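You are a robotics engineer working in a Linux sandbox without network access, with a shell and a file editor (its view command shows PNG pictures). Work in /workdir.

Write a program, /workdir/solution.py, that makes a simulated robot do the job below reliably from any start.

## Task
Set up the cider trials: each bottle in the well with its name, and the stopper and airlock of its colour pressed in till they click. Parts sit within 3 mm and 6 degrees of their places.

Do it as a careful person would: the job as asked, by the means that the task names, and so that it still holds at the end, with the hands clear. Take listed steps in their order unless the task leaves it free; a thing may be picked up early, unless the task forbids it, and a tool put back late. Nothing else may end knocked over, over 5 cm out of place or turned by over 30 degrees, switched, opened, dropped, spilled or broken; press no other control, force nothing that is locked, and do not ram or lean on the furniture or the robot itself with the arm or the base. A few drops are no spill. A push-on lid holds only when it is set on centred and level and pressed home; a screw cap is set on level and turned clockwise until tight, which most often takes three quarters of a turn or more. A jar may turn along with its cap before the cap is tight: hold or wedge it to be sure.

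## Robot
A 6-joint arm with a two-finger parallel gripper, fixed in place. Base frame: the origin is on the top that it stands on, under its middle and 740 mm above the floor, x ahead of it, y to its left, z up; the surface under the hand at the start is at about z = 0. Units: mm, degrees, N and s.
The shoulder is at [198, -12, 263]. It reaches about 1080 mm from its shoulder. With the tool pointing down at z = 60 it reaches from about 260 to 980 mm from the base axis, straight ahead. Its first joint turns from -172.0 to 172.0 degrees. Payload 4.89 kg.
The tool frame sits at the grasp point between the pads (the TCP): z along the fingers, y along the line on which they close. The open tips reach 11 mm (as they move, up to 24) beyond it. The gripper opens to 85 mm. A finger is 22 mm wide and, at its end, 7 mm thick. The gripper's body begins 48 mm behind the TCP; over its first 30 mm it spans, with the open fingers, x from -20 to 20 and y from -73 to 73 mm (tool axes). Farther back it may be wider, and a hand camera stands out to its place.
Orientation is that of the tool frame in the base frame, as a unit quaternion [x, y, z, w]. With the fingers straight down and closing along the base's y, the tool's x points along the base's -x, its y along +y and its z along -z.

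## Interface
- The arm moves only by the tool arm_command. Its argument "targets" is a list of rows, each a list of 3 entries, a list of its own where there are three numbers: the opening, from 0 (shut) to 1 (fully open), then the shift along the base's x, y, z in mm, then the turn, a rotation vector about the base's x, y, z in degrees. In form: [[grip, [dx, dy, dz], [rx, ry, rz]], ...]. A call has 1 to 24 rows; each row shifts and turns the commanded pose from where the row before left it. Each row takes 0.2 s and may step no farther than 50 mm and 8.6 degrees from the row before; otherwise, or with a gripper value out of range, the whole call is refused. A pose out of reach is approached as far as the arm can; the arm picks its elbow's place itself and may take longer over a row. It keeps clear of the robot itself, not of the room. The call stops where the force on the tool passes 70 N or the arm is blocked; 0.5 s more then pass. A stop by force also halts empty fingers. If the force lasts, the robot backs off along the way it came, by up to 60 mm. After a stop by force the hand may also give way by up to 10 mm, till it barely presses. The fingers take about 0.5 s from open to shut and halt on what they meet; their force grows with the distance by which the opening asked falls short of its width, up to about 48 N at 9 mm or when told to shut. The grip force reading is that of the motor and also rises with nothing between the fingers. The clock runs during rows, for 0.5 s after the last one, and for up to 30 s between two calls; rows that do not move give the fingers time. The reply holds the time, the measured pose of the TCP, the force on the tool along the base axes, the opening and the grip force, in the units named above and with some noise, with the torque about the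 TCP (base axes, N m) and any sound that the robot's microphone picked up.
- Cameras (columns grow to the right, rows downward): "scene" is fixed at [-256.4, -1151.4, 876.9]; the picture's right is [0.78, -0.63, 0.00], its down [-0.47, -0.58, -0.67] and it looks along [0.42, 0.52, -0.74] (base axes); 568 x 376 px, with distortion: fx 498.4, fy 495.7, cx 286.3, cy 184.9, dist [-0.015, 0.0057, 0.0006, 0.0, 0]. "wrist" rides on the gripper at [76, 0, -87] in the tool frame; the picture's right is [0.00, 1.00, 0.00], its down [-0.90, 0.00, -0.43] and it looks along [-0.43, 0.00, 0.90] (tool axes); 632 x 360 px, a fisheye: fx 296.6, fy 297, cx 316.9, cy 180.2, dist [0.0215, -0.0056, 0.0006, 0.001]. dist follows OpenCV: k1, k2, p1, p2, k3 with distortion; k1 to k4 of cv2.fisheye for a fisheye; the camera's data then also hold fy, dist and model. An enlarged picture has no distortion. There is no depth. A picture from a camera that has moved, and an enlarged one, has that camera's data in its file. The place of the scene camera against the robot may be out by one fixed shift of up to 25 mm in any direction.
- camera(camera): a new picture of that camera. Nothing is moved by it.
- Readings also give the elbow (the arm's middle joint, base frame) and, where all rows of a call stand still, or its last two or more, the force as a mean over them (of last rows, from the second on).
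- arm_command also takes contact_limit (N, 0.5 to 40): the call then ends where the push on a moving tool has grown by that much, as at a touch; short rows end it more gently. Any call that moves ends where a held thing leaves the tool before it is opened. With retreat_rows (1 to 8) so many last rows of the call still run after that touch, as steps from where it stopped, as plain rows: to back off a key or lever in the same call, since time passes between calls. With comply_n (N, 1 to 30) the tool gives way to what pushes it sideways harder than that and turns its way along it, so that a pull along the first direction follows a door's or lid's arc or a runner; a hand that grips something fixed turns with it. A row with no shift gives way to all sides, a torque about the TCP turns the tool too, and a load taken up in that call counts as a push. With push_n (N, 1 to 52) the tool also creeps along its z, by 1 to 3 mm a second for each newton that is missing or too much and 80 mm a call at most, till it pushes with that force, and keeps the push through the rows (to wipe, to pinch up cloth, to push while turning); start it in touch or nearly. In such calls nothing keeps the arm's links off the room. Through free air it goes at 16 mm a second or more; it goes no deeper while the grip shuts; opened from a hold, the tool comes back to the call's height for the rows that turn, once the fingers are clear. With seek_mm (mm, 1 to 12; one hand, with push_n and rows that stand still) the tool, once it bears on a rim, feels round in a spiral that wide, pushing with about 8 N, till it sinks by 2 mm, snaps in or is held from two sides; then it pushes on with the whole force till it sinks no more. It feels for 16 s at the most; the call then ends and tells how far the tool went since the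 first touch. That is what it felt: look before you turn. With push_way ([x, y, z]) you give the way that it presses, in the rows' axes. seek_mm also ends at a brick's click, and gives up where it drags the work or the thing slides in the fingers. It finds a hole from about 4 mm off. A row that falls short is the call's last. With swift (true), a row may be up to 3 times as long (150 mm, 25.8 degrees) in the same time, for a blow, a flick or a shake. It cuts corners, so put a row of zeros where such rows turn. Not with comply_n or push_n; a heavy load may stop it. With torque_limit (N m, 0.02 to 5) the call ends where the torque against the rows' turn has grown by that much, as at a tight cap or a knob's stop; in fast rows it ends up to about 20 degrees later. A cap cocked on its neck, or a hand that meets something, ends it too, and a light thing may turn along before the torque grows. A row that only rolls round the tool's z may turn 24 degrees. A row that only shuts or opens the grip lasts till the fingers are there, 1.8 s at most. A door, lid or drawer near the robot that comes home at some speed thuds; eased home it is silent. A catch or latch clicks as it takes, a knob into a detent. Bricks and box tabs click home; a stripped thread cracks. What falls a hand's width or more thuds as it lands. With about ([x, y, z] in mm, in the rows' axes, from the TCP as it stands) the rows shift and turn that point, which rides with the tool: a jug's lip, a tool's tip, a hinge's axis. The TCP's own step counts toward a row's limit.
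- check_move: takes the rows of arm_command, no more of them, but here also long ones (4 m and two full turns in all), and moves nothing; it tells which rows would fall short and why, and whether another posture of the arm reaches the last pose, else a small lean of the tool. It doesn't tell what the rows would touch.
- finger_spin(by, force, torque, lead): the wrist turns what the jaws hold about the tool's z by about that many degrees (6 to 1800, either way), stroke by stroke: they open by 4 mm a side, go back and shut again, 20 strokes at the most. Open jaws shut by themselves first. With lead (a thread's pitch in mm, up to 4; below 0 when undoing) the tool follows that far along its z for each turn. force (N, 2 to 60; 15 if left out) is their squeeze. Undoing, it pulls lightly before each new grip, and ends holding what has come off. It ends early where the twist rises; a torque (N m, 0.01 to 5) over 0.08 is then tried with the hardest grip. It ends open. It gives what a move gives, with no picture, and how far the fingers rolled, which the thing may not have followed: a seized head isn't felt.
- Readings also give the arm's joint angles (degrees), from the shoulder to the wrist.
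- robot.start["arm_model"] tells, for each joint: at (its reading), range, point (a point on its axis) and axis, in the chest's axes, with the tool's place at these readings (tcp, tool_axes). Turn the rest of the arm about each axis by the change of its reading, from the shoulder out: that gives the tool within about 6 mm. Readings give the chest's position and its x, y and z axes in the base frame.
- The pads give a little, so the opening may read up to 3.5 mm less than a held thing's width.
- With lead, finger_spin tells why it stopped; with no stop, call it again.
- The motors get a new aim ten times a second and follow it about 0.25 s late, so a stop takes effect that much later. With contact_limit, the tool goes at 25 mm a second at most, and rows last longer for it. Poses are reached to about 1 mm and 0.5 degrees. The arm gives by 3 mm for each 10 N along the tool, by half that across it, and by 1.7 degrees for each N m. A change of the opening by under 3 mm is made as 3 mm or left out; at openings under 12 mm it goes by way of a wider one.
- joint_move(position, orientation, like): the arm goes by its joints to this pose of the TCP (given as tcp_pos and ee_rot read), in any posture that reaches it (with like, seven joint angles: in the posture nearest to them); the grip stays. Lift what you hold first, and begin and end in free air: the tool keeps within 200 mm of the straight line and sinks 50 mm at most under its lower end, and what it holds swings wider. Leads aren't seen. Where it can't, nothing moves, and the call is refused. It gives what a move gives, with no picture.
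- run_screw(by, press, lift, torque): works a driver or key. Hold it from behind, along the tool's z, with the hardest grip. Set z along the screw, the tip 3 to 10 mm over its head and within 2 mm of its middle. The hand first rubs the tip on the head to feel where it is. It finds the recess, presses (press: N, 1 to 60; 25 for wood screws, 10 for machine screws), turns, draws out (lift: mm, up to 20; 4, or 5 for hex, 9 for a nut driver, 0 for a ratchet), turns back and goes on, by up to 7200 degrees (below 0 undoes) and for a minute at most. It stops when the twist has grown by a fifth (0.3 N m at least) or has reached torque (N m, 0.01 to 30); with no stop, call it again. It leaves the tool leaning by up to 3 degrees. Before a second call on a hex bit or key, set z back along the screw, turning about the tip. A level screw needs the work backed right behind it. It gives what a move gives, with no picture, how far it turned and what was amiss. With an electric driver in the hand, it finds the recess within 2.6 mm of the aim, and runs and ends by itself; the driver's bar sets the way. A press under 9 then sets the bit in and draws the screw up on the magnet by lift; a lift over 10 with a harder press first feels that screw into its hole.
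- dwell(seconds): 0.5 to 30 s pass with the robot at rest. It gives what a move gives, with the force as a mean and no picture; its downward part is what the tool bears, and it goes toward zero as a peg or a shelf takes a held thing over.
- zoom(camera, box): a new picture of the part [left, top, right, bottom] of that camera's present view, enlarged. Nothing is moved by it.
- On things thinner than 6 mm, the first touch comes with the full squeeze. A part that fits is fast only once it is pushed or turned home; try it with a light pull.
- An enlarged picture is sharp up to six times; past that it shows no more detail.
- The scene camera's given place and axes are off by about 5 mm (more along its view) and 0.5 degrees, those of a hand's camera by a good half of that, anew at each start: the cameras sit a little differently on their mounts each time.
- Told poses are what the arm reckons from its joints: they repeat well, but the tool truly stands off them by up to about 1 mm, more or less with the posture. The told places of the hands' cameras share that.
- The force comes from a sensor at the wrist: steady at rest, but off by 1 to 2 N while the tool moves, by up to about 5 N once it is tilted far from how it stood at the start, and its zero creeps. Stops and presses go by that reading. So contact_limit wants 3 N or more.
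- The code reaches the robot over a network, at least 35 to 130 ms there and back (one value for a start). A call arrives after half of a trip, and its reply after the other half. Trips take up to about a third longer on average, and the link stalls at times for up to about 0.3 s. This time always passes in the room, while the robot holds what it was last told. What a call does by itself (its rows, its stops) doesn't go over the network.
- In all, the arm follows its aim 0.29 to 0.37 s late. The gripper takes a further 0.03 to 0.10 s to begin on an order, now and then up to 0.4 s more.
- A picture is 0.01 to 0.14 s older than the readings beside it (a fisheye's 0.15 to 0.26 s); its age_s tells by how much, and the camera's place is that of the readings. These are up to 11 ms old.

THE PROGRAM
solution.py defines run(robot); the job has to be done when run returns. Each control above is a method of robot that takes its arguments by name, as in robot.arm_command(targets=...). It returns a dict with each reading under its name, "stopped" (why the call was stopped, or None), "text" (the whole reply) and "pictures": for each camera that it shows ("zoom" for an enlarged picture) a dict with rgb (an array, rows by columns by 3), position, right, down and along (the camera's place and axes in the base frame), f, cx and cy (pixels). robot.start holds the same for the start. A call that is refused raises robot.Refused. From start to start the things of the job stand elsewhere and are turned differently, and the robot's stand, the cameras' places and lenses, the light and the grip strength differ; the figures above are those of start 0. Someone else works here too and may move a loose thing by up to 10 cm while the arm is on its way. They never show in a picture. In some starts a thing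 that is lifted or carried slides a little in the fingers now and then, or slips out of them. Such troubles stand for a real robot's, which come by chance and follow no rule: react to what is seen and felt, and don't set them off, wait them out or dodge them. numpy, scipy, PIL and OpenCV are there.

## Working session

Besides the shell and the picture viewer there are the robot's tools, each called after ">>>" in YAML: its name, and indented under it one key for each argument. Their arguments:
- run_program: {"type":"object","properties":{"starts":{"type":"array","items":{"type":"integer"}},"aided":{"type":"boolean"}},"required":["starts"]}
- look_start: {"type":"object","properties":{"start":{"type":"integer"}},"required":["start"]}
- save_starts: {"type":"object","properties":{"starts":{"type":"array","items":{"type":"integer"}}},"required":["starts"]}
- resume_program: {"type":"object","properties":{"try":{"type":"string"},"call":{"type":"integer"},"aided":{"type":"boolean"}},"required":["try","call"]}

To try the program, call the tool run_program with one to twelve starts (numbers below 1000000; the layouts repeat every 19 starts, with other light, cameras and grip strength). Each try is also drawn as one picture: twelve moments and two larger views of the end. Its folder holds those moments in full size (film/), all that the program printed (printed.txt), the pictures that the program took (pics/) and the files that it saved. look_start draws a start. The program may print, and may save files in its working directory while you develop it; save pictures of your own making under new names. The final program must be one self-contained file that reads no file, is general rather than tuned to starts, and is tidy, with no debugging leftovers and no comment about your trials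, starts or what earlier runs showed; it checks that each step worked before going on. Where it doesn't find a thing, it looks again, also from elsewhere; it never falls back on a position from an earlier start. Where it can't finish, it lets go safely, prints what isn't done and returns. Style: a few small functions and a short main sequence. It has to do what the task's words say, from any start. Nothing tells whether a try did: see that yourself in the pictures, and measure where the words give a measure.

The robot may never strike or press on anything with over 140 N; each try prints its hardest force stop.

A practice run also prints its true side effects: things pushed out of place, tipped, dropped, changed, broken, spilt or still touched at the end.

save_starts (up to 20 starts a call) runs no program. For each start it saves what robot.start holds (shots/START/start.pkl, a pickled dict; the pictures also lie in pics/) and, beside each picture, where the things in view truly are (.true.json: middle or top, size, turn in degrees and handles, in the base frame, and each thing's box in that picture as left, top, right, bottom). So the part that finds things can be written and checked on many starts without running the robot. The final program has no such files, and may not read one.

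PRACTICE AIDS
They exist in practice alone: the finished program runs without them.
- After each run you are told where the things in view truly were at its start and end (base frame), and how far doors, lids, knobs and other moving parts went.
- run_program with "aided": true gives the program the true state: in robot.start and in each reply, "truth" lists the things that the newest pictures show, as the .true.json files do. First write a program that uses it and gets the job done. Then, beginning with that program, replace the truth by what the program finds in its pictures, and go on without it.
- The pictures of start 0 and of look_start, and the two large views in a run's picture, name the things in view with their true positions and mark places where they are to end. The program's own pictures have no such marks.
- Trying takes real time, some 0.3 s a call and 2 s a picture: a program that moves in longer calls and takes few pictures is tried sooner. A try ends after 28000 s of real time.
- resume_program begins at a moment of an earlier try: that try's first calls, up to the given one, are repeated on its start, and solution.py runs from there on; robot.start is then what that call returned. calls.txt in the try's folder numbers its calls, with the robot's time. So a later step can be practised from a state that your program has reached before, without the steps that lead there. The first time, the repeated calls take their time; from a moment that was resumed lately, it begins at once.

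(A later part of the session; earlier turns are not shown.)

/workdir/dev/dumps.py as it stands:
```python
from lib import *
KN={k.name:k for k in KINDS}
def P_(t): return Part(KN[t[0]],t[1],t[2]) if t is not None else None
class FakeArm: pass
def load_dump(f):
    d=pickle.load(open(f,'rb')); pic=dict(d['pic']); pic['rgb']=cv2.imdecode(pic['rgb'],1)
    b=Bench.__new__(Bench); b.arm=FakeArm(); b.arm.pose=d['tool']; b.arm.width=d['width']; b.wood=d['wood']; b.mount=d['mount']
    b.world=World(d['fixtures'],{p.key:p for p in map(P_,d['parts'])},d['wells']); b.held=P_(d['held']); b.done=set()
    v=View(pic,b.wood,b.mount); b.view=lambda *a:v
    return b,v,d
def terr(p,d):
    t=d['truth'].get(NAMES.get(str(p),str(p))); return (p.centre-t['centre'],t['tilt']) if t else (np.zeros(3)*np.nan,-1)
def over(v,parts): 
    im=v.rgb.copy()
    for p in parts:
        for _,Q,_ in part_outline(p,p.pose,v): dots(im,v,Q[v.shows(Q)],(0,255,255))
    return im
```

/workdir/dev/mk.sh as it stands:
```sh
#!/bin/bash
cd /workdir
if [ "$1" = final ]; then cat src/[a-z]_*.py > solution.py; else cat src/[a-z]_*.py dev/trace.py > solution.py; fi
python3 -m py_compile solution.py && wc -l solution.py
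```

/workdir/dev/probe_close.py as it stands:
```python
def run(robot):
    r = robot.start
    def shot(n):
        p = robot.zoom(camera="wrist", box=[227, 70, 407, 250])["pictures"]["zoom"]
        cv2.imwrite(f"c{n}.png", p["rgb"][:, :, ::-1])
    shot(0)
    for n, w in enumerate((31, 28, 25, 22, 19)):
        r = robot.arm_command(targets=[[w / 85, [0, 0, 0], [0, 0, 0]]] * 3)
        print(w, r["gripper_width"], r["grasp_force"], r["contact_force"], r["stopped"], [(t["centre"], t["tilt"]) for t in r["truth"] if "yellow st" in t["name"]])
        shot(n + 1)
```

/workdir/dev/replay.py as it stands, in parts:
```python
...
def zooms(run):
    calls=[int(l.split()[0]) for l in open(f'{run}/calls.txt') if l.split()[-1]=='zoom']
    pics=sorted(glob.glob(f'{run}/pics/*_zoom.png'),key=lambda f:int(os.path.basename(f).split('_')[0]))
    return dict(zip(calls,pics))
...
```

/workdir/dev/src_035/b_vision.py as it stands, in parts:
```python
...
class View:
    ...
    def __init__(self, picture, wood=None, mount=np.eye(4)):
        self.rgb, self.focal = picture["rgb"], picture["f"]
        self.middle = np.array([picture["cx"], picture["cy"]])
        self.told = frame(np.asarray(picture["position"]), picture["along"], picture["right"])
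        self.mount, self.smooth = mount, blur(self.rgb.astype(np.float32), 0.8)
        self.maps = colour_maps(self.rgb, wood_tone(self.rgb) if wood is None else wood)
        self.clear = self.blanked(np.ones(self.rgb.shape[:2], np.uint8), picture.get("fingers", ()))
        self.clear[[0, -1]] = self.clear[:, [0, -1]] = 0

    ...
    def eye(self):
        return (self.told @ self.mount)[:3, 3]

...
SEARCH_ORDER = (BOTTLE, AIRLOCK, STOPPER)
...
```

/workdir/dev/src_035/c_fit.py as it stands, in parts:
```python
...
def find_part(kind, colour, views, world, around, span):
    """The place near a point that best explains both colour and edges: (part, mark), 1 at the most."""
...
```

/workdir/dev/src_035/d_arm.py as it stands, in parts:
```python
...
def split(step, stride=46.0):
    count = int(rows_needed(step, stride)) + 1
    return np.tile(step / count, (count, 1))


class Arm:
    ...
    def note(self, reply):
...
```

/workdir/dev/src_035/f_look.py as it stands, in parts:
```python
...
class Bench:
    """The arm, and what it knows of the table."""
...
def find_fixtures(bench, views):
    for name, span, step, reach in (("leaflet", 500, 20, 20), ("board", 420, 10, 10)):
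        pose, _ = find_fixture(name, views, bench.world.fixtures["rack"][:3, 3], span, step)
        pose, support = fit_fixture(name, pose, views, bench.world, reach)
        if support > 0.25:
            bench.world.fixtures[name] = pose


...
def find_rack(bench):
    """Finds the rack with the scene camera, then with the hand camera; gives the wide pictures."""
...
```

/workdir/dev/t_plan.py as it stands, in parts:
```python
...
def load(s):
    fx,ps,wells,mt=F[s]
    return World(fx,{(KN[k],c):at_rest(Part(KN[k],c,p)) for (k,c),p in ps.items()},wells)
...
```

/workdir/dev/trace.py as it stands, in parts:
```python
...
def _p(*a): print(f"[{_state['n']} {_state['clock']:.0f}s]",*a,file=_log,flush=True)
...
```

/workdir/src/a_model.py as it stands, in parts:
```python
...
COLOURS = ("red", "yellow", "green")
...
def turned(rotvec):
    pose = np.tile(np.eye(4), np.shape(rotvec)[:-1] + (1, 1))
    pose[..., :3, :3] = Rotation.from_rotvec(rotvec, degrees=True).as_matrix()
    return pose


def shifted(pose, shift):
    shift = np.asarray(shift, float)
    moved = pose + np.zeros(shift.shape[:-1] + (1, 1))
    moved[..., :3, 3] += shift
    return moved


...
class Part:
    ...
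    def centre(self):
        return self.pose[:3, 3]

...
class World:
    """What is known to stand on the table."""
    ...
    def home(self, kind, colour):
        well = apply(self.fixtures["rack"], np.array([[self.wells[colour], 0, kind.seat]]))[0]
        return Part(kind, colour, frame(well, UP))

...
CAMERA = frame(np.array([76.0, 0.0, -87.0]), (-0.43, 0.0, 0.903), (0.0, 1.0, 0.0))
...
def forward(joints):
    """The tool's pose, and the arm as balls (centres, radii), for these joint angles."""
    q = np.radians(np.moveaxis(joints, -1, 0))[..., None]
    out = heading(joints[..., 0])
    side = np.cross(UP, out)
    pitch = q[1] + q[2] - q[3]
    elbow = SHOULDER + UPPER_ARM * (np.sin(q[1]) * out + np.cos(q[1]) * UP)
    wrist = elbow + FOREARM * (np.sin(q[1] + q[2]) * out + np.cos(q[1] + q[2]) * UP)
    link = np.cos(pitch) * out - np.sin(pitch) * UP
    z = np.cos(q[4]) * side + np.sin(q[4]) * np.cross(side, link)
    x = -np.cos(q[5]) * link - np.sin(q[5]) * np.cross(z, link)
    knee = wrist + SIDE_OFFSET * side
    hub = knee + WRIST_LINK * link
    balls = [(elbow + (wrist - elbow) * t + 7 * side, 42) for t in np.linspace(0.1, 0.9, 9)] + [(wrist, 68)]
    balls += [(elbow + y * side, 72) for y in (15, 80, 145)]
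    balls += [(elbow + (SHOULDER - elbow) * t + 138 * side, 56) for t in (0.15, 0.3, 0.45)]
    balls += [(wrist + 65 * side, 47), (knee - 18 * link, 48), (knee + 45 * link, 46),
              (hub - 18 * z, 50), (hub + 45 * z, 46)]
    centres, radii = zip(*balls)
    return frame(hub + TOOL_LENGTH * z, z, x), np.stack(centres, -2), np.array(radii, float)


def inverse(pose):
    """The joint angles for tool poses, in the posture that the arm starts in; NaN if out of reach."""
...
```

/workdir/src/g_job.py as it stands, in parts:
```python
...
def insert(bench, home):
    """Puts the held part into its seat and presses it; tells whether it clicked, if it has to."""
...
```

>>> run_program:
  starts: [81,100,101,102,103,105,106,108,110,112,113,117]

```text
start 81: the program ran to its end; ended at 509 s after 276 calls; force stops 0; side effects: none; picture: runs/040_start81/film.png
truly, at the start (base frame, mm): sweet cider bottle middle [144.0, -478.0, 68.0], turned -57.0 degrees; dry cider bottle middle [188.0, -366.0, 68.0], turned 24.0 degrees; perry bottle middle [470.0, -361.0, 68.0], turned -92.0 degrees; red stopper middle [180.0, -554.0, 13.0], turned -107.0 degrees; red airlock middle [169.0, -824.0, 16.0], turned -110.0 degrees; yellow stopper middle [412.0, -694.0, 13.0], turned -8.0 degrees; yellow airlock middle [245.0, -766.0, 16.0], turned -180.0 degrees; green stopper middle [298.0, -616.0, 13.0], turned 121.0 degrees; green airlock middle [373.0, -841.0, 16.0], turned -170.0 degrees
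truly, at the end (base frame, mm): sweet cider bottle middle [305.0, -359.0, 76.0], turned 175.0 degrees; dry cider bottle middle [305.0, -449.0, 76.0], turned -108.0 degrees; perry bottle middle [304.0, -539.0, 76.0], turned -144.0 degrees; red stopper middle [305.0, -359.0, 142.0], turned -115.0 degrees; red airlock middle [305.0, -359.0, 179.0], turned 165.0 degrees; yellow stopper middle [305.0, -449.0, 142.0], turned -50.0 degrees; yellow airlock middle [305.0, -449.0, 179.0], turned 130.0 degrees; green stopper middle [304.0, -539.0, 142.0], turned 44.0 degrees; green airlock middle [304.0, -539.0, 179.0], turned -114.0 degrees
calls 276 clock 508.3 cpu 94

start 100: the program ran to its end; ended at 500 s after 264 calls; force stops 0; side effects: none; picture: runs/040_start100/film.png
truly, at the start (base frame, mm): sweet cider bottle middle [144.0, -478.0, 68.0], turned -57.0 degrees; dry cider bottle middle [188.0, -366.0, 68.0], turned 24.0 degrees; perry bottle middle [470.0, -361.0, 68.0], turned -92.0 degrees; red stopper middle [180.0, -554.0, 13.0], turned -107.0 degrees; red airlock middle [169.0, -824.0, 16.0], turned -110.0 degrees; yellow stopper middle [412.0, -694.0, 13.0], turned -8.0 degrees; yellow airlock middle [245.0, -766.0, 16.0], turned -180.0 degrees; green stopper middle [298.0, -616.0, 13.0], turned 121.0 degrees; green airlock middle [373.0, -841.0, 16.0], turned -170.0 degrees; airlock board middle [308.0, -734.0, 13.0], turned -87.0 degrees
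truly, at the end (base frame, mm): sweet cider bottle middle [305.0, -360.0, 76.0], turned 86.0 degrees; dry cider bottle middle [305.0, -449.0, 76.0], turned 157.0 degrees; perry bottle middle [305.0, -540.0, 76.0], turned -112.0 degrees; red stopper middle [305.0, -360.0, 142.0], turned -82.0 degrees; red airlock middle [305.0, -360.0, 179.0], turned 164.0 degrees; yellow stopper middle [305.0, -449.0, 142.0], turned 171.0 degrees; yellow airlock middle [305.0, -449.0, 179.0], turned 141.0 degrees; green stopper middle [305.0, -540.0, 142.0], turned -118.0 degrees; green airlock middle [305.0, -540.0, 179.0], turned -128.0 degrees
calls 264 clock 499.0 cpu 94

start 101: the program ran to its end; ended at 513 s after 276 calls; force stops 0; side effects: none; picture: runs/040_start101/film.png
truly, at the start (base frame, mm): sweet cider bottle middle [152.0, -386.0, 68.0], turned 174.0 degrees; dry cider bottle middle [-36.0, -534.0, 68.0], turned -167.0 degrees; perry bottle middle [450.0, -418.0, 68.0], turned -134.0 degrees; red stopper middle [256.0, -823.0, 13.0], turned -1.0 degrees; red airlock middle [58.0, -912.0, 16.0], turned -39.0 degrees; yellow stopper middle [339.0, -710.0, 13.0], turned -122.0 degrees; yellow airlock middle [105.0, -758.0, 16.0], turned -85.0 degrees; green stopper middle [264.0, -913.0, 13.0], turned 154.0 degrees; green airlock middle [311.0, -815.0, 16.0], turned -121.0 degrees; airlock board middle [176.0, -863.0, 13.0], turned -88.0 degrees
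truly, at the end (base frame, mm): sweet cider bottle middle [206.0, -510.0, 76.0], turned -82.0 degrees; dry cider bottle middle [205.0, -599.0, 76.0], turned -101.0 degrees; perry bottle middle [205.0, -689.0, 76.0], turned 91.0 degrees; red stopper middle [206.0, -510.0, 142.0], turned 14.0 degrees; red airlock middle [206.0, -510.0, 179.0], turned 79.0 degrees; yellow stopper middle [205.0, -599.0, 142.0], turned -151.0 degrees; yellow airlock middle [205.0, -599.0, 179.0], turned -153.0 degrees; green stopper middle [205.0, -689.0, 142.0], turned 67.0 degrees; green airlock middle [205.0, -689.0, 179.0], turned -161.0 degrees
yellow stopper: it didn't come up with the hand
calls 276 clock 512.5 cpu 103

start 102: the program ran to its end; ended at 524 s after 266 calls; force stops 0; side effects: none; picture: runs/040_start102/film.png
truly, at the start (base frame, mm): sweet cider bottle middle [277.0, -516.0, 68.0], turned 85.0 degrees; dry cider bottle middle [9.0, -574.0, 68.0], turned -154.0 degrees; perry bottle middle [315.0, -379.0, 68.0], turned 109.0 degrees; red stopper middle [267.0, -584.0, 13.0], turned 21.0 degrees; red airlock middle [228.0, -714.0, 16.0], turned -163.0 degrees; yellow stopper middle [59.0, -676.0, 13.0], turned 17.0 degrees; yellow airlock middle [46.0, -764.0, 16.0], turned -117.0 degrees; green stopper middle [239.0, -918.0, 13.0], turned -145.0 degrees; green airlock middle [-3.0, -710.0, 16.0], turned 53.0 degrees; airlock board middle [135.0, -815.0, 13.0], turned -90.0 degrees; leaflet middle [394.0, -869.0, 133.0], turned -91.0 degrees
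truly, at the end (base frame, mm): sweet cider bottle middle [155.0, -460.0, 76.0], turned -80.0 degrees; dry cider bottle middle [155.0, -549.0, 76.0], turned -118.0 degrees; perry bottle middle [156.0, -640.0, 76.0], turned 135.0 degrees; red stopper middle [155.0, -460.0, 142.0], turned 163.0 degrees; red airlock middle [155.0, -460.0, 179.0], turned -169.0 degrees; yellow stopper middle [155.0, -549.0, 142.0], turned -5.0 degrees; yellow airlock middle [155.0, -549.0, 179.0], turned -161.0 degrees; green stopper middle [156.0, -640.0, 142.0], turned 101.0 degrees; green airlock middle [156.0, -640.0, 179.0], turned -144.0 degrees
red bottle: it didn't come up with the hand
calls 266 clock 523.8 cpu 115

start 103: the program ran to its end; ended at 503 s after 262 calls; force stops 0; side effects: none; picture: runs/040_start103/film.png
truly, at the start (base frame, mm): sweet cider bottle middle [377.0, -248.0, 68.0], turned 1.0 degrees; dry cider bottle middle [80.0, -472.0, 68.0], turned -14.0 degrees; perry bottle middle [201.0, -470.0, 68.0], turned -147.0 degrees; red stopper middle [390.0, -790.0, 13.0], turned 91.0 degrees; red airlock middle [415.0, -590.0, 16.0], turned 141.0 degrees; yellow stopper middle [410.0, -933.0, 13.0], turned 10.0 degrees; yellow airlock middle [150.0, -624.0, 16.0], turned 47.0 degrees; green stopper middle [402.0, -514.0, 13.0], turned -8.0 degrees; green airlock middle [353.0, -968.0, 16.0], turned 0.0 degrees
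truly, at the end (base frame, mm): sweet cider bottle middle [304.0, -460.0, 76.0], turned 107.0 degrees; dry cider bottle middle [304.0, -549.0, 76.0], turned 129.0 degrees; perry bottle middle [305.0, -640.0, 76.0], turned -1.0 degrees; red stopper middle [304.0, -460.0, 142.0], turned -138.0 degrees; red airlock middle [304.0, -460.0, 179.0], turned -171.0 degrees; yellow stopper middle [304.0, -549.0, 142.0], turned 41.0 degrees; yellow airlock middle [304.0, -549.0, 179.0], turned 99.0 degrees; green stopper middle [305.0, -640.0, 142.0], turned 117.0 degrees; green airlock middle [305.0, -640.0, 179.0], turned -171.0 degrees
calls 262 clock 501.9 cpu 89

start 105: the program did not end by itself; ended at 34 s after 21 calls; force stops 0; side effects: none; picture: runs/040_start105/film.png
truly, at the start (base frame, mm): sweet cider bottle middle [274.0, -178.0, 68.0], turned -110.0 degrees; dry cider bottle middle [74.0, -342.0, 68.0], turned -136.0 degrees; perry bottle middle [329.0, -281.0, 68.0], turned -156.0 degrees; red stopper middle [291.0, -516.0, 13.0], turned -155.0 degrees; red airlock middle [278.0, -429.0, 16.0], turned 102.0 degrees; yellow stopper middle [-19.0, -554.0, 13.0], turned -12.0 degrees; yellow airlock middle [186.0, -558.0, 24.0], turned -71.0 degrees; green stopper middle [16.0, -421.0, 13.0], turned 32.0 degrees; green airlock middle [34.0, -641.0, 16.0], turned -109.0 degrees; demerara jar middle [535.0, 40.0, 63.0], turned -96.0 degrees
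truly, at the end (base frame, mm): sweet cider bottle middle [274.0, -178.0, 68.0], turned -110.0 degrees; dry cider bottle middle [74.0, -342.0, 68.0], turned -136.0 degrees; perry bottle middle [329.0, -281.0, 68.0], turned -156.0 degrees; red stopper middle [291.0, -516.0, 13.0], turned -155.0 degrees; red airlock middle [278.0, -429.0, 16.0], turned 102.0 degrees; yellow stopper middle [-19.0, -554.0, 13.0], turned -12.0 degrees; yellow airlock middle [186.0, -558.0, 24.0], turned -71.0 degrees; green stopper middle [16.0, -421.0, 13.0], turned 32.0 degrees; green airlock middle [34.0, -641.0, 16.0], turned -109.0 degrees; airlock board middle [185.0, -665.0, 13.0], turned -90.0 degrees

start 106: the program ran to its end; ended at 601 s after 301 calls; force stops 0; side effects: none; picture: runs/040_start106/film.png
truly, at the start (base frame, mm): sweet cider bottle middle [248.0, -382.0, 68.0], turned 180.0 degrees; dry cider bottle middle [373.0, -384.0, 68.0], turned -133.0 degrees; perry bottle middle [440.0, -96.0, 68.0], turned -169.0 degrees; red stopper middle [813.0, -473.0, 13.0], turned 137.0 degrees; red airlock middle [443.0, -347.0, 16.0], turned -41.0 degrees; yellow stopper middle [688.0, -582.0, 13.0], turned 64.0 degrees; yellow airlock middle [614.0, -275.0, 16.0], turned 148.0 degrees; green stopper middle [577.0, -366.0, 14.0], turned -180.0 degrees; green airlock middle [499.0, -450.0, 16.0], turned 172.0 degrees; demerara jar middle [385.0, 300.0, 63.0], turned -51.0 degrees; leaflet middle [763.0, -186.0, 133.0], turned -36.0 degrees
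truly, at the end (base frame, mm): sweet cider bottle middle [400.0, -180.0, 76.0], turned 98.0 degrees; dry cider bottle middle [463.0, -243.0, 76.0], turned -21.0 degrees; perry bottle middle [527.0, -308.0, 76.0], turned 56.0 degrees; red stopper middle [400.0, -180.0, 142.0], turned 68.0 degrees; red airlock middle [400.0, -180.0, 179.0], turned -136.0 degrees; yellow stopper middle [463.0, -243.0, 142.0], turned 96.0 degrees; yellow airlock middle [463.0, -243.0, 179.0], turned 125.0 degrees; green stopper middle [527.0, -308.0, 142.0], turned -83.0 degrees; green airlock middle [527.0, -308.0, 179.0], turned -110.0 degrees
yellow stopper: the arm was stopped on its way
calls 301 clock 600.0 cpu 124

start 108: the program ran to its end; ended at 657 s after 329 calls; force stops 0; side effects: none; picture: runs/040_start108/film.png
truly, at the start (base frame, mm): sweet cider bottle middle [411.0, -382.0, 68.0], turned -106.0 degrees; dry cider bottle middle [124.0, -301.0, 68.0], turned -25.0 degrees; perry bottle middle [408.0, -474.0, 68.0], turned -100.0 degrees; red stopper middle [305.0, -676.0, 13.0], turned -52.0 degrees; red airlock middle [391.0, -567.0, 16.0], turned 142.0 degrees; yellow stopper middle [61.0, -745.0, 13.0], turned 83.0 degrees; yellow airlock middle [117.0, -407.0, 16.0], turned -162.0 degrees; green stopper middle [261.0, -646.0, 17.0], turned 110.0 degrees; green airlock middle [80.0, -655.0, 16.0], turned -34.0 degrees; airlock board middle [205.0, -731.0, 13.0], turned -99.0 degrees; leaflet middle [516.0, -746.0, 133.0], turned -95.0 degrees
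truly, at the end (base frame, mm): sweet cider bottle middle [255.0, -360.0, 76.0], turned -39.0 degrees; dry cider bottle middle [255.0, -449.0, 76.0], turned 73.0 degrees; perry bottle middle [255.0, -539.0, 76.0], turned -96.0 degrees; red stopper middle [255.0, -360.0, 142.0], turned 59.0 degrees; red airlock middle [255.0, -360.0, 179.0], turned -13.0 degrees; yellow stopper middle [255.0, -449.0, 142.0], turned 115.0 degrees; yellow airlock middle [255.0, -449.0, 179.0], turned 72.0 degrees; green stopper middle [255.0, -539.0, 142.0], turned -8.0 degrees; green airlock middle [255.0, -539.0, 179.0], turned -145.0 degrees
red stopper: the arm was stopped on its way
calls 329 clock 656.5 cpu 121

start 110: the program ran to its end; ended at 643 s after 327 calls; force stops 0; side effects: none; picture: runs/040_start110/film.png
truly, at the start (base frame, mm): sweet cider bottle middle [392.0, -257.0, 68.0], turned -27.0 degrees; dry cider bottle middle [169.0, -386.0, 68.0], turned -112.0 degrees; perry bottle middle [200.0, -242.0, 68.0], turned 119.0 degrees; red stopper middle [475.0, -389.0, 13.0], turned 179.0 degrees; red airlock middle [240.0, -711.0, 48.0], turned 104.0 degrees; yellow stopper middle [187.0, -545.0, 13.0], turned 102.0 degrees; yellow airlock middle [185.0, -487.0, 16.0], turned 145.0 degrees; green stopper middle [359.0, -651.0, 13.0], turned -147.0 degrees; green airlock middle [128.0, -659.0, 16.0], turned 71.0 degrees; demerara jar middle [635.0, -10.0, 63.0], turned -96.0 degrees
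truly, at the end (base frame, mm): sweet cider bottle middle [305.0, -359.0, 76.0], turned 17.0 degrees; dry cider bottle middle [306.0, -449.0, 76.0], turned -93.0 degrees; perry bottle middle [305.0, -540.0, 76.0], turned 127.0 degrees; red stopper middle [305.0, -359.0, 142.0], turned 5.0 degrees; red airlock middle [305.0, -359.0, 179.0], turned 5.0 degrees; yellow stopper middle [306.0, -449.0, 142.0], turned -89.0 degrees; yellow airlock middle [306.0, -449.0, 179.0], turned -163.0 degrees; green stopper middle [305.0, -540.0, 142.0], turned -29.0 degrees; green airlock middle [305.0, -540.0, 179.0], turned -117.0 degrees
green stopper: it is no longer where it was
calls 327 clock 642.2 cpu 125

start 112: the program ran to its end; ended at 473 s after 268 calls; force stops 0; side effects: none; picture: runs/040_start112/film.png
truly, at the start (base frame, mm): sweet cider bottle middle [544.0, -65.0, 68.0], turned 85.0 degrees; dry cider bottle middle [378.0, 106.0, 68.0], turned -156.0 degrees; perry bottle middle [286.0, -182.0, 68.0], turned 169.0 degrees; red stopper middle [805.0, -381.0, 13.0], turned -148.0 degrees; red airlock middle [687.0, -187.0, 16.0], turned 107.0 degrees; yellow stopper middle [542.0, -409.0, 13.0], turned 42.0 degrees; yellow airlock middle [739.0, -625.0, 16.0], turned 56.0 degrees; green stopper middle [837.0, -581.0, 13.0], turned -77.0 degrees; green airlock middle [620.0, -190.0, 16.0], turned -113.0 degrees; demerara jar middle [456.0, 301.0, 63.0], turned -51.0 degrees; raisins jar middle [364.0, 378.0, 63.0], turned -37.0 degrees
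truly, at the end (base frame, mm): sweet cider bottle middle [469.0, -181.0, 76.0], turned 136.0 degrees; dry cider bottle middle [533.0, -244.0, 76.0], turned -115.0 degrees; perry bottle middle [598.0, -307.0, 76.0], turned 18.0 degrees; red stopper middle [469.0, -181.0, 142.0], turned 66.0 degrees; red airlock middle [469.0, -181.0, 179.0], turned -135.0 degrees; yellow stopper middle [533.0, -244.0, 142.0], turned -116.0 degrees; yellow airlock middle [533.0, -244.0, 179.0], turned -177.0 degrees; green stopper middle [598.0, -307.0, 142.0], turned 33.0 degrees; green airlock middle [598.0, -307.0, 179.0], turned -87.0 degrees
calls 268 clock 472.6 cpu 84

start 113: the program ran to its end; ended at 703 s after 364 calls; force stops 0; side effects: none; picture: runs/040_start113/film.png
truly, at the start (base frame, mm): sweet cider bottle middle [221.0, -250.0, 68.0], turned 49.0 degrees; dry cider bottle middle [443.0, -59.0, 68.0], turned -179.0 degrees; perry bottle middle [390.0, 30.0, 68.0], turned 135.0 degrees; red stopper middle [342.0, -317.0, 13.0], turned 85.0 degrees; red airlock middle [637.0, -387.0, 16.0], turned -73.0 degrees; yellow stopper middle [755.0, -388.0, 13.0], turned -26.0 degrees; yellow airlock middle [422.0, -210.0, 37.0], turned -122.0 degrees; green stopper middle [585.0, -216.0, 13.0], turned 156.0 degrees; green airlock middle [594.0, -391.0, 16.0], turned -6.0 degrees
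truly, at the end (base frame, mm): sweet cider bottle middle [363.0, -145.0, 76.0], turned 138.0 degrees; dry cider bottle middle [428.0, -208.0, 76.0], turned 53.0 degrees; perry bottle middle [490.0, -272.0, 76.0], turned 126.0 degrees; red stopper middle [363.0, -145.0, 142.0], turned 74.0 degrees; red airlock middle [363.0, -145.0, 179.0], turned -126.0 degrees; yellow stopper middle [428.0, -208.0, 142.0], turned -15.0 degrees; yellow airlock middle [428.0, -208.0, 179.0], turned 104.0 degrees; green stopper middle [490.0, -272.0, 142.0], turned 152.0 degrees; green airlock middle [490.0, -272.0, 179.0], turned -134.0 degrees
red stopper: it didn't come up with the hand
red stopper: it is no longer where it was
calls 364 clock 702.4 cpu 154

start 117: the program ran to its end; ended at 517 s after 275 calls; force stops 0; side effects: none; picture: runs/040_start117/film.png
truly, at the start (base frame, mm): sweet cider bottle middle [549.0, -216.0, 68.0], turned -22.0 degrees; dry cider bottle middle [403.0, -34.0, 68.0], turned -163.0 degrees; perry bottle middle [390.0, -427.0, 68.0], turned 18.0 degrees; red stopper middle [735.0, -324.0, 13.0], turned -29.0 degrees; red airlock middle [662.0, -613.0, 16.0], turned -144.0 degrees; yellow stopper middle [629.0, -247.0, 13.0], turned -77.0 degrees; yellow airlock middle [566.0, -570.0, 16.0], turned 108.0 degrees; green stopper middle [574.0, -473.0, 12.0], turned -28.0 degrees; green airlock middle [790.0, -576.0, 16.0], turned -104.0 degrees
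truly, at the end (base frame, mm): sweet cider bottle middle [434.0, -216.0, 76.0], turned -121.0 degrees; dry cider bottle middle [499.0, -280.0, 76.0], turned 88.0 degrees; perry bottle middle [562.0, -342.0, 76.0], turned -123.0 degrees; red stopper middle [434.0, -216.0, 142.0], turned 160.0 degrees; red airlock middle [434.0, -216.0, 179.0], turned -119.0 degrees; yellow stopper middle [499.0, -280.0, 142.0], turned -41.0 degrees; yellow airlock middle [499.0, -280.0, 179.0], turned -109.0 degrees; green stopper middle [562.0, -342.0, 142.0], turned -30.0 degrees; green airlock middle [562.0, -342.0, 179.0], turned -97.0 degrees
calls 275 clock 516.3 cpu 100
```

```bash
cd /workdir; cat runs/040_start105/printed.txt | tail -30; tail -45 runs/040_start105/trace.txt | cut -c1-200; python3 dev/summ.py '040*' | grep -vE "measure_seat|^   \[2[0-9] [0-9]+s\] find_part|ASIDE|NONE|done=False" | cut -c1-170
```

```text
[21 34s] measure_rack sup0.87 [ 205.1 -402.    -1.1] [ 1.8 -2.  -0.2 -0.   0.4 -0. ] {'red': -90.0, 'yellow': 0.0, 'green': 90.0} 
== 040_start100 snaps 6 Fsnap [19, -2, 32, 26, -1, -1]
   [118 242s] stands_in_seat True 
   [120 246s] insert False 
   [187 359s] press_from_above True 
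== 040_start101 snaps 6 Fsnap [26, 13, 25, -2, 28, 18]
   [127 259s] pick TROUBLE it didn't come up with the hand
== 040_start102 snaps 6 Fsnap [15, 18, -2, 2, 29, 2]
   [75 159s] pick TROUBLE it didn't come up with the hand
   [85 174s] find_part red bottle 0.53 at[ 278.7 -518.2   67.5] tilt0 
== 040_start103 snaps 6 Fsnap [30, 31, -1, 26, 20, 32]
== 040_start105 snaps 0 Fsnap []
== 040_start106 snaps 6 Fsnap [-2, 28, 27, 40, -3, 32]
   [118 254s]     cmd {} [651.8, -513.4, 172.1] F [0.2, -0.5, -0.5] w 22.6 0.0 thud stopped in row 6: the held thing left the tool 
   [118 254s] hover TROUBLE the arm was stopped on its way
   [269 546s] shove  (3.5s)
== 040_start108 snaps 6 Fsnap [27, 29, 14, 30, 32, 39]
   [97 209s]   held [0. 0. 0. 0. 0. 0.] sup0.10 w14.9 g9.7  at[ 396.9 -367.9   57.8] tilt90
   [145 288s]     cmd {} [298.3, -631.6, 185.1] F [0.5, 0.1, -0.7] w 22.3 0.1 thud stopped in row 5: the held thing left the tool 
   [145 288s] hover TROUBLE the arm was stopped on its way
   [259 514s]     cmd {SEEK} [259.4, -424.6, 204.6] F [-3.0, -1.2, 10.4] w 31.6 29.2   went: [1.8, 4.5, 0.4]
   [259 514s] enter False left[ 2.   4.8 16.4] F[-1.7  0.6  9.7] 
   [297 591s]     cmd {SEEK} [279.0, -366.0, 199.7] F [-4.2, -2.4, 9.2] w 31.9 29.1   went: [4.9, -2.1, 0.5]
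   [297 591s] enter False left[ 4.9 -2.7 17.3] F[-3.2 -3.4 11.5] 
   [304 616s]     cmd {SEEK} [277.7, -363.0, 199.6] F [-4.5, -2.4, 11.8] w 31.9 28.9   went: [4.8, 0.8, 0.6]
   [304 616s] enter False left[ 5.2  0.7 17. ] F[-3.1 -2.9 11.5] 
   [313 637s]     cmd {SEEK} [268.3, -362.5, 182.1] F [-3.5, -3.4, 6.5] w 31.9 28.8  SANK went: [-3.8, 0.9, -17.1]
   [314 637s] stands_in_seat True 
== 040_start110 snaps 6 Fsnap [28, -1, 29, 30, 38, 22]
   [91 193s] sight_part green stopper moved[0. 0. 0.] sup0.00 at[ 355.7 -652.    13. ] tilt0 
   [91 193s] pick TROUBLE it is no longer where it was
   [96 198s]   has_moved green stopper True 0.0  at[ 355.7 -652.    13. ] tilt0
   [176 363s]   held [-1.5 -0.9  5.3  0.1 -1.   0. ] sup0.69 w14.1 g12.1  at[ 441.9 -255.    54.1] tilt89
   [256 530s]     cmd {SEEK} [293.3, -556.4, 197.7] F [2.1, -0.3, 9.3] w 31.7 41.6  SANK went: [-1.7, -3.2, -16.4]
   [257 530s] stands_in_seat True 
   [327 642s] sight_part green airlock moved[ 0.3  0.2 -0.2] sup0.49 at[ 303.2 -540.9  179.2] tilt0 
== 040_start112 snaps 6 Fsnap [24, 27, 18, 24, 31, 33]
== 040_start113 snaps 6 Fsnap [18, 30, 28, 30, -4, -3]
   [178 343s] pick TROUBLE it didn't come up with the hand
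   [196 387s] sight_part red stopper moved[-6.2 -4.6  0.1] sup0.04 at[ 358.5 -370.8   13.6] tilt177 
   [196 387s] pick TROUBLE it is no longer where it was
   [201 394s] find_part red stopper 0.00 
   [226 457s]   held [ 3.9  0.2 -3.5  0.   9.   0. ] sup0.43 w14.4 g11.5  at[ 527.4 -103.    60.2] tilt99
== 040_start117 snaps 6 Fsnap [28, -1, 17, 32, 27, 29]
   [101 227s]   held [-1.5  0.8  0.6 -0.   2.6  0. ] sup0.49 w23.9 g9.3  at[ 430.3 -461.4   57.5] tilt3
== 040_start81 snaps 6 Fsnap [26, 31, 25, 37, 28, 28]
```

```bash
cd /workdir; ls runs/040_start105 runs/040_start105/pics; cat runs/040_start105/calls.txt | tail -4; cat dev/replay.py; free -m; dmesg 2>/dev/null | tail -3
```

```text
runs/040_start105:
calls.txt
film
film.png
pics
printed.txt
solution.py
trace.txt

runs/040_start105/pics:
000_scene.json
000_scene.png
000_wrist.json
000_wrist.png
001_wrist.json
001_wrist.png
002_scene.json
002_scene.png
004_zoom.json
004_zoom.png
006_zoom.json
006_zoom.png
009_zoom.json
009_zoom.png
011_zoom.json
011_zoom.png
013_zoom.json
013_zoom.png
016_zoom.json
016_zoom.png
018_zoom.json
018_zoom.png
021_zoom.json
021_zoom.png
025_zoom.json
025_zoom.png
18 25.9 s zoom
19 31.7 s arm_command
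20 34.1 s arm_command
21 34.2 s zoom
from dumps import *
import re
def zooms(run):
    calls=[int(l.split()[0]) for l in open(f'{run}/calls.txt') if l.split()[-1]=='zoom']
    pics=sorted(glob.glob(f'{run}/pics/*_zoom.png'),key=lambda f:int(os.path.basename(f).split('_')[0]))
    return dict(zip(calls,pics))
def picture(f,width=85):
    p=json.load(open(f[:-3]+'json')); p['rgb']=cv2.imread(f)[:,:,::-1].copy()
    return p
def context(run,call):
    ds=sorted(glob.glob(f'{run}/d*_*.pkl'),key=lambda f:abs(int(os.path.basename(f)[1:].split('_')[0])-call-2))
    return load_dump(ds[0])
def views_at(run,call,n,skip,b):
    Z=zooms(run); ks=[k for k in Z if k<=call]; ks=ks[len(ks)-n-skip:len(ks)-skip]
    return [View(picture(Z[k]),b.wood,b.mount) for k in ks]
def lying_cases():
    for tr in sorted(glob.glob('/workdir/runs/02*/trace.txt')):
        run=os.path.dirname(tr); L=open(tr).read().split('\n')
        for i,l in enumerate(L):
            m=re.match(r'\[(\d+) \d+s\] find_part (\w+) bottle ([\d.]+) err\[(.*?)\] tilt(\d+)/(\d+)',l)
            if m and 80<int(m[6])<100:
                e=np.array(m[4].split(),float)
                if np.abs(e).max()>200: continue
                close=not any(x.startswith(f'[{m[1]} ') and 'find_part' in x for j,x in enumerate(L) if j!=i)
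                yield run,int(m[1]),m[2],float(m[3]),e,close
               total        used        free      shared  buff/cache   available
Mem:            3984         354        3382          13         475        3630
Swap:              0           0           0
```

```bash
cd /workdir; export PYTHONPATH=dev:$PYTHONPATH OPENBLAS_NUM_THREADS=1; cat >> dev/trace.py <<'EOF'
import faulthandler as _fh, resource as _rs
_fh.enable(_log)
try: _rs.setrlimit(_rs.RLIMIT_AS,(3*2**30,3*2**30))
except Exception as _e: _p('rlimit',_e)
_run2=run
def run(robot):
    _run2(robot); _p('maxrss MB',_rs.getrusage(_rs.RUSAGE_SELF).ru_maxrss//1024)
EOF
dev/mk.sh
```

```text
1685 solution.py
```

>>> run_program:
  starts: [105]

```text
start 105: the program ran to its end; ended at 616 s after 319 calls; force stops 0; side effects: none; picture: runs/041_start105/film.png
truly, at the start (base frame, mm): sweet cider bottle middle [274.0, -178.0, 68.0], turned -110.0 degrees; dry cider bottle middle [74.0, -342.0, 68.0], turned -136.0 degrees; perry bottle middle [329.0, -281.0, 68.0], turned -156.0 degrees; red stopper middle [291.0, -516.0, 13.0], turned -155.0 degrees; red airlock middle [278.0, -429.0, 16.0], turned 102.0 degrees; yellow stopper middle [-19.0, -554.0, 13.0], turned -12.0 degrees; yellow airlock middle [186.0, -558.0, 24.0], turned -71.0 degrees; green stopper middle [16.0, -421.0, 13.0], turned 32.0 degrees; green airlock middle [34.0, -641.0, 16.0], turned -109.0 degrees; demerara jar middle [535.0, 40.0, 63.0], turned -96.0 degrees
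truly, at the end (base frame, mm): sweet cider bottle middle [205.0, -309.0, 76.0], turned -48.0 degrees; dry cider bottle middle [205.0, -400.0, 76.0], turned -36.0 degrees; perry bottle middle [204.0, -490.0, 76.0], turned -13.0 degrees; red stopper middle [205.0, -309.0, 142.0], turned 147.0 degrees; red airlock middle [205.0, -309.0, 179.0], turned -27.0 degrees; yellow stopper middle [205.0, -400.0, 142.0], turned 11.0 degrees; yellow airlock middle [205.0, -400.0, 179.0], turned -21.0 degrees; green stopper middle [204.0, -490.0, 142.0], turned 60.0 degrees; green airlock middle [204.0, -490.0, 179.0], turned -124.0 degrees
green stopper: it is no longer where it was
calls 319 clock 615.9 cpu 117
```

```bash
cd /workdir; export PYTHONPATH=dev:$PYTHONPATH OPENBLAS_NUM_THREADS=1; head -12 runs/041_start105/trace.txt | cut -c1-160; tail -2 runs/041_start105/trace.txt; cat dev/lib.py | head; cat > dev/t_105.py <<'EOF'
from replay import *
import resource, time
resource.setrlimit(resource.RLIMIT_AS,(3*2**30,3*2**30))
import lib
run=sys.argv[1]; Z=zooms(run); P=[picture(Z[k]) for k in sorted(Z)[:9]]
class A:
    n=0
    class robot:
        def camera(camera): return {'pictures':{'scene':picture(run+'/pics/002_scene.png')}}
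    def picture(s,*a): s.n+=1; return P[s.n-1]
b=Bench.__new__(Bench); b.arm=A(); b.world=World({}, {}, {}); b.wood,b.mount,b.surveys=None,np.eye(4),0; b.done=set(); b.face=lambda *a,**k:None
def rep(t): print(t,round(time.process_time(),1),resource.getrusage(resource.RUSAGE_SELF).ru_maxrss//1024,flush=True)
v=find_rack(b); rep('rack'); print({k:p[:3,3].round() for k,p in b.world.fixtures.items()})
find_fixtures(b,v); rep('fix'); print({k:p[:3,3].round() for k,p in b.world.fixtures.items()})
for kind, colour in itertools.product(SEARCH_ORDER, COLOURS):
    part, mark = find_part(kind, colour, v, b.world, b.world.fixtures["rack"][:3, 3], 520); b.note(part); rep(f'{part} {mark:.2f} {part.centre.round()}')
EOF
python3 dev/t_105.py runs/040_start105 2>&1 | tail -30
```

```text
[21 34s] measure_rack sup0.87 [ 205.2 -402.1   -1.4] [ 1.8 -1.8  0.3  0.1  0.4 -0.1] {'red': -90.0, 'yellow': 0.0, 'green': 90.0} 
[21 34s] find_part red bottle 0.49 at[ 274.9 -177.9   67.5] tilt0 
[21 34s] find_part yellow bottle 0.49 at[  73.9 -343.6   67.5] tilt0 
[21 34s] find_part green bottle 0.50 at[ 329.8 -282.2   67.5] tilt0 
[21 34s] find_part red airlock 0.78 at[ 277.5 -430.8   17.1] tilt90 
[21 34s] find_part yellow airlock 0.77 at[ 186.4 -560.7   21.3] tilt96 
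[21 34s] find_part green airlock 0.79 at[  34.3 -643.7   16.2] tilt89 
[21 34s] find_part red stopper 0.79 at[ 292.  -518.5   14.2] tilt11 
[21 34s] find_part yellow stopper 0.79 at[ -18.8 -556.    13. ] tilt0 
[21 34s] find_part green stopper 0.80 at[  16.4 -423.    13. ] tilt0 
[26 58s] find_part green bottle 0.63 at[ 329.2 -282.9   67.5] tilt0 
[26 58s] best_transfer green bottle c19 w28+16 phi0 tilt0 (3.6s)
[319 616s] check_rack 9 
[319 616s] maxrss MB 491
import sys,pickle,json,glob,time,os
src=''.join(open(f).read() for f in sorted(glob.glob('/workdir/src/[a-z]_*.py')))
exec(compile(src,'solution_all','exec'))
np.set_printoptions(precision=2,suppress=True,linewidth=200)
S=[s for s in range(19) if s!=11]
def truth(s):
    T={}
    for cam in ['scene','wrist']:
        for t in json.load(open(f'/workdir/shots/{s}/pics/000_{cam}.true.json'))['things']: T[t['name']]=t
    return T
rack 3.7 424
{'rack': array([ 205., -402.,   -1.]), 'leaflet': array([ 333., -756.,   -1.]), 'board': array([ 184., -672.,    0.])}
fix 5.4 447
{'rack': array([ 205., -402.,   -1.]), 'leaflet': array([ 332., -751.,   -0.]), 'board': array([ 185., -667.,   -3.])}
red bottle 0.50 [ 275. -178.   68.] 7.1 447
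yellow bottle 0.48 [  74. -344.   68.] 9.3 447
green bottle 0.51 [ 330. -283.   68.] 11.4 447
red airlock 0.78 [ 278. -431.   18.] 13.0 447
yellow airlock 0.76 [ 186. -561.   21.] 15.0 447
green airlock 0.77 [  34. -644.   16.] 16.7 447
red stopper 0.78 [ 293. -518.   14.] 18.2 447
yellow stopper 0.79 [ -19. -556.   13.] 19.9 447
green stopper 0.80 [  17. -423.   13.] 21.4 447
```

```bash
cd /workdir; export PYTHONPATH=dev:$PYTHONPATH OPENBLAS_NUM_THREADS=1; cat > dev/t_105.py <<'EOF'
from replay import *
import resource, time, lib
resource.setrlimit(resource.RLIMIT_AS,(3*2**30,3*2**30))
run_=sys.argv[1]; Z=zooms(run_); P=[picture(Z[k]) for k in sorted(Z)[:9]]; seed=int(sys.argv[2]); rng=np.random.default_rng(seed)
st=pickle.load(open(f"shots/{int(run_.split('start')[1])%19}/start.pkl",'rb'))
class R:
    start=st; n=0
    pose=shifted(turned(Rotation.from_quat(st['ee_rot']).as_rotvec(degrees=True)),st['tcp_pos'])
    def camera(s,camera): return {'pictures':{camera:picture(run_+('/pics/002_scene.png' if camera=='scene' else '/pics/001_wrist.png'))}}
    def zoom(s,**k):
        s.n+=1; p=P[s.n-1]
        if not seed: print('cam off',((s.pose@CAMERA)[:3,3]-p['position']).round())
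        if seed: p['rgb']=np.clip(p['rgb']+rng.normal(size=p['rgb'].shape)*2,0,255).astype(np.uint8)
        return {'pictures':{'zoom':p}}
    def arm_command(s,targets):
        for g,d,r in targets:
            s.pose=s.pose.copy(); s.pose[:3,3]+=d; s.pose[:3,:3]=turned(np.array(r))[:3,:3]@s.pose[:3,:3]
        return {'ee_rot':Rotation.from_matrix(s.pose[:3,:3]).as_quat(),'tcp_pos':s.pose[:3,3],'joint angles':np.insert(inverse(s.pose),2,0),'contact_force':[0,0,0],'gripper_width':85,'grasp_force':0,'stopped':None,'text':''}
big=[0]; G=lib.__dict__; rim0=G['rim']
def rim1(v,p):
    r=rim0(v,p); big[0]=max(big[0],len(r[0])); return r
G['rim']=rim1
b=Bench(R())
def rep(t): print(t,round(time.process_time(),1),resource.getrusage(resource.RUSAGE_SELF).ru_maxrss//1024,'rim',big[0],flush=True); big[0]=0
v=find_rack(b); rep('rack'); find_fixtures(b,v); rep('fix')
for kind, colour in list(itertools.product(SEARCH_ORDER, COLOURS))[:3]:
    part, mark = find_part(kind, colour, v, b.world, b.world.fixtures["rack"][:3, 3], 520); b.note(part); rep(f'{part} {mark:.2f} {part.centre.round()}')
EOF
python3 dev/t_105.py runs/040_start105 0 2>&1 | tail -30
```

```text
cam off [1. 1. 0.]
cam off [-1.  1. -0.]
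cam off [0. 2. 0.]
cam off [1. 1. 0.]
cam off [-0.  1.  1.]
cam off [0. 1. 0.]
cam off [1. 1. 0.]
cam off [ 1.  1. -0.]
cam off [-0.  1.  1.]
rack 5.3 426 rim 368
fix 7.0 451 rim 371
red bottle 0.51 [ 275. -178.   68.] 8.7 451 rim 109
yellow bottle 0.48 [  74. -344.   68.] 10.8 451 rim 108
green bottle 0.50 [ 330. -283.   68.] 12.8 451 rim 96
```

```bash
cd /workdir; export PYTHONPATH=dev:$PYTHONPATH OPENBLAS_NUM_THREADS=1; seq 1 16 | xargs -P2 -I{} sh -c 'python3 dev/t_105.py runs/040_start105 {} 2>&1 | awk "{printf \"%s/%s \", \$(NF-2), \$NF} END{print \"\"}"'; ls -la --time-style=full-iso runs/040_start105 runs/040_start103/trace.txt runs/040_start106/trace.txt runs/040_start106/solution.py runs/040_start108/solution.py| cut -c30-; ls -la --time-style=full-iso runs/040_start105/pics | tail -3 | cut -c30-
```

```text
427/368 454/371 454/109 454/108 454/95 
427/368 453/371 453/109 453/108 453/95 
428/368 455/371 455/109 455/108 455/96 
428/368 455/371 455/109 455/108 455/95 
428/368 454/371 454/109 454/108 454/96 
428/368 454/371 454/109 454/108 454/95 
428/369 454/371 454/109 454/108 454/96 
428/368 454/371 454/109 454/108 454/95 
428/368 454/371 454/109 454/109 454/95 
428/368 454/371 454/109 454/108 454/95 
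428/369 454/371 454/108 454/108 454/95 
428/368 454/371 454/110 454/109 454/95 
428/369 454/371 454/109 454/108 454/95 
428/369 454/371 454/109 454/108 454/96 
428/368 454/371 454/109 454/108 454/95 
428/369 455/371 455/109 455/108 455/95 
6 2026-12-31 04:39:44.195738874 +0000 runs/040_start103/trace.txt
8 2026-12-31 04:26:33.848786182 +0000 runs/040_start106/solution.py
2 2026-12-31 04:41:02.025340485 +0000 runs/040_start106/trace.txt
8 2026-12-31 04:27:11.220897605 +0000 runs/040_start108/solution.py



 4096 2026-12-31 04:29:12.791704561 +0000 .
 4096 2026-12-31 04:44:20.395737733 +0000 ..
  370 1970-01-01 00:00:00.000000000 +0000 calls.txt
 4096 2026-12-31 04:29:12.475704549 +0000 film
47615 1970-01-01 00:00:00.000000000 +0000 film.png
 4096 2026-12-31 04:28:06.548056097 +0000 pics
    0 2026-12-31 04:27:13.044915506 +0000 printed.txt
81748 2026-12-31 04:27:12.754769703 +0000 solution.py
  131 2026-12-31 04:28:12.279702349 +0000 trace.txt
09 1970-01-01 00:00:00.000000000 +0000 021_zoom.png
98 1970-01-01 00:00:00.000000000 +0000 025_zoom.json
73 1970-01-01 00:00:00.000000000 +0000 025_zoom.png
```

```bash
cd /workdir; export PYTHONPATH=dev:$PYTHONPATH OPENBLAS_NUM_THREADS=1; cat > dev/t_mem.py <<'EOF'
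import tracemalloc; exec(open('dev/t_105.py').read().split("big=[0]")[0])
G=lib.__dict__; tracemalloc.start(); peaks={}
def wrap(n):
    f=G[n]
    def g(*a,**k):
        tracemalloc.reset_peak(); c0=tracemalloc.get_traced_memory()[0]; r=f(*a,**k); p=tracemalloc.get_traced_memory()[1]
        peaks[n]=max(peaks.get(n,(0,0)),((p-c0)>>20,p>>20)); return r
    G[n]=g
for n in 'find_fixture fit_fixture vantage_points find_route find_part wood_tone colour_maps best_transfer best_shove spare_places'.split(): wrap(n)
b=Bench(R()); v=G['find_rack'](b); G['find_fixtures'](b,v); G['find_parts'](b,v)
print({k:m.dtype for k,m in v[0].maps.items()}, tracemalloc.get_traced_memory()[0]>>20); del v
for p in list(b.world.parts.values())[::3]:
    G['best_transfer'](b.world,p,[b.world.home(*p.key)]); G['best_transfer'](b.world,p,G['spare_places'](b.world,p)); G['best_shove'](b.world,p)
print(peaks, resource.getrusage(resource.RUSAGE_SELF).ru_maxrss//1024)
EOF
python3 dev/t_mem.py runs/040_start105 1
```

```text
{'red': dtype('float32'), 'yellow': dtype('float32'), 'green': dtype('float32'), 'white': dtype('float32'), 'dark': dtype('float32'), 'shine': dtype('float32'), 'shade': dtype('float32'), 'coloured': dtype('float32'), 'knobbly': dtype('float32')} 104
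{'wood_tone': (131, 154), 'colour_maps': (30, 206), 'find_fixture': (212, 322), 'vantage_points': (19, 189), 'find_route': (3, 173), 'fit_fixture': (2, 192), 'find_part': (57, 162), 'best_transfer': (66, 77), 'spare_places': (0, 11), 'best_shove': (4, 15)} 454
```

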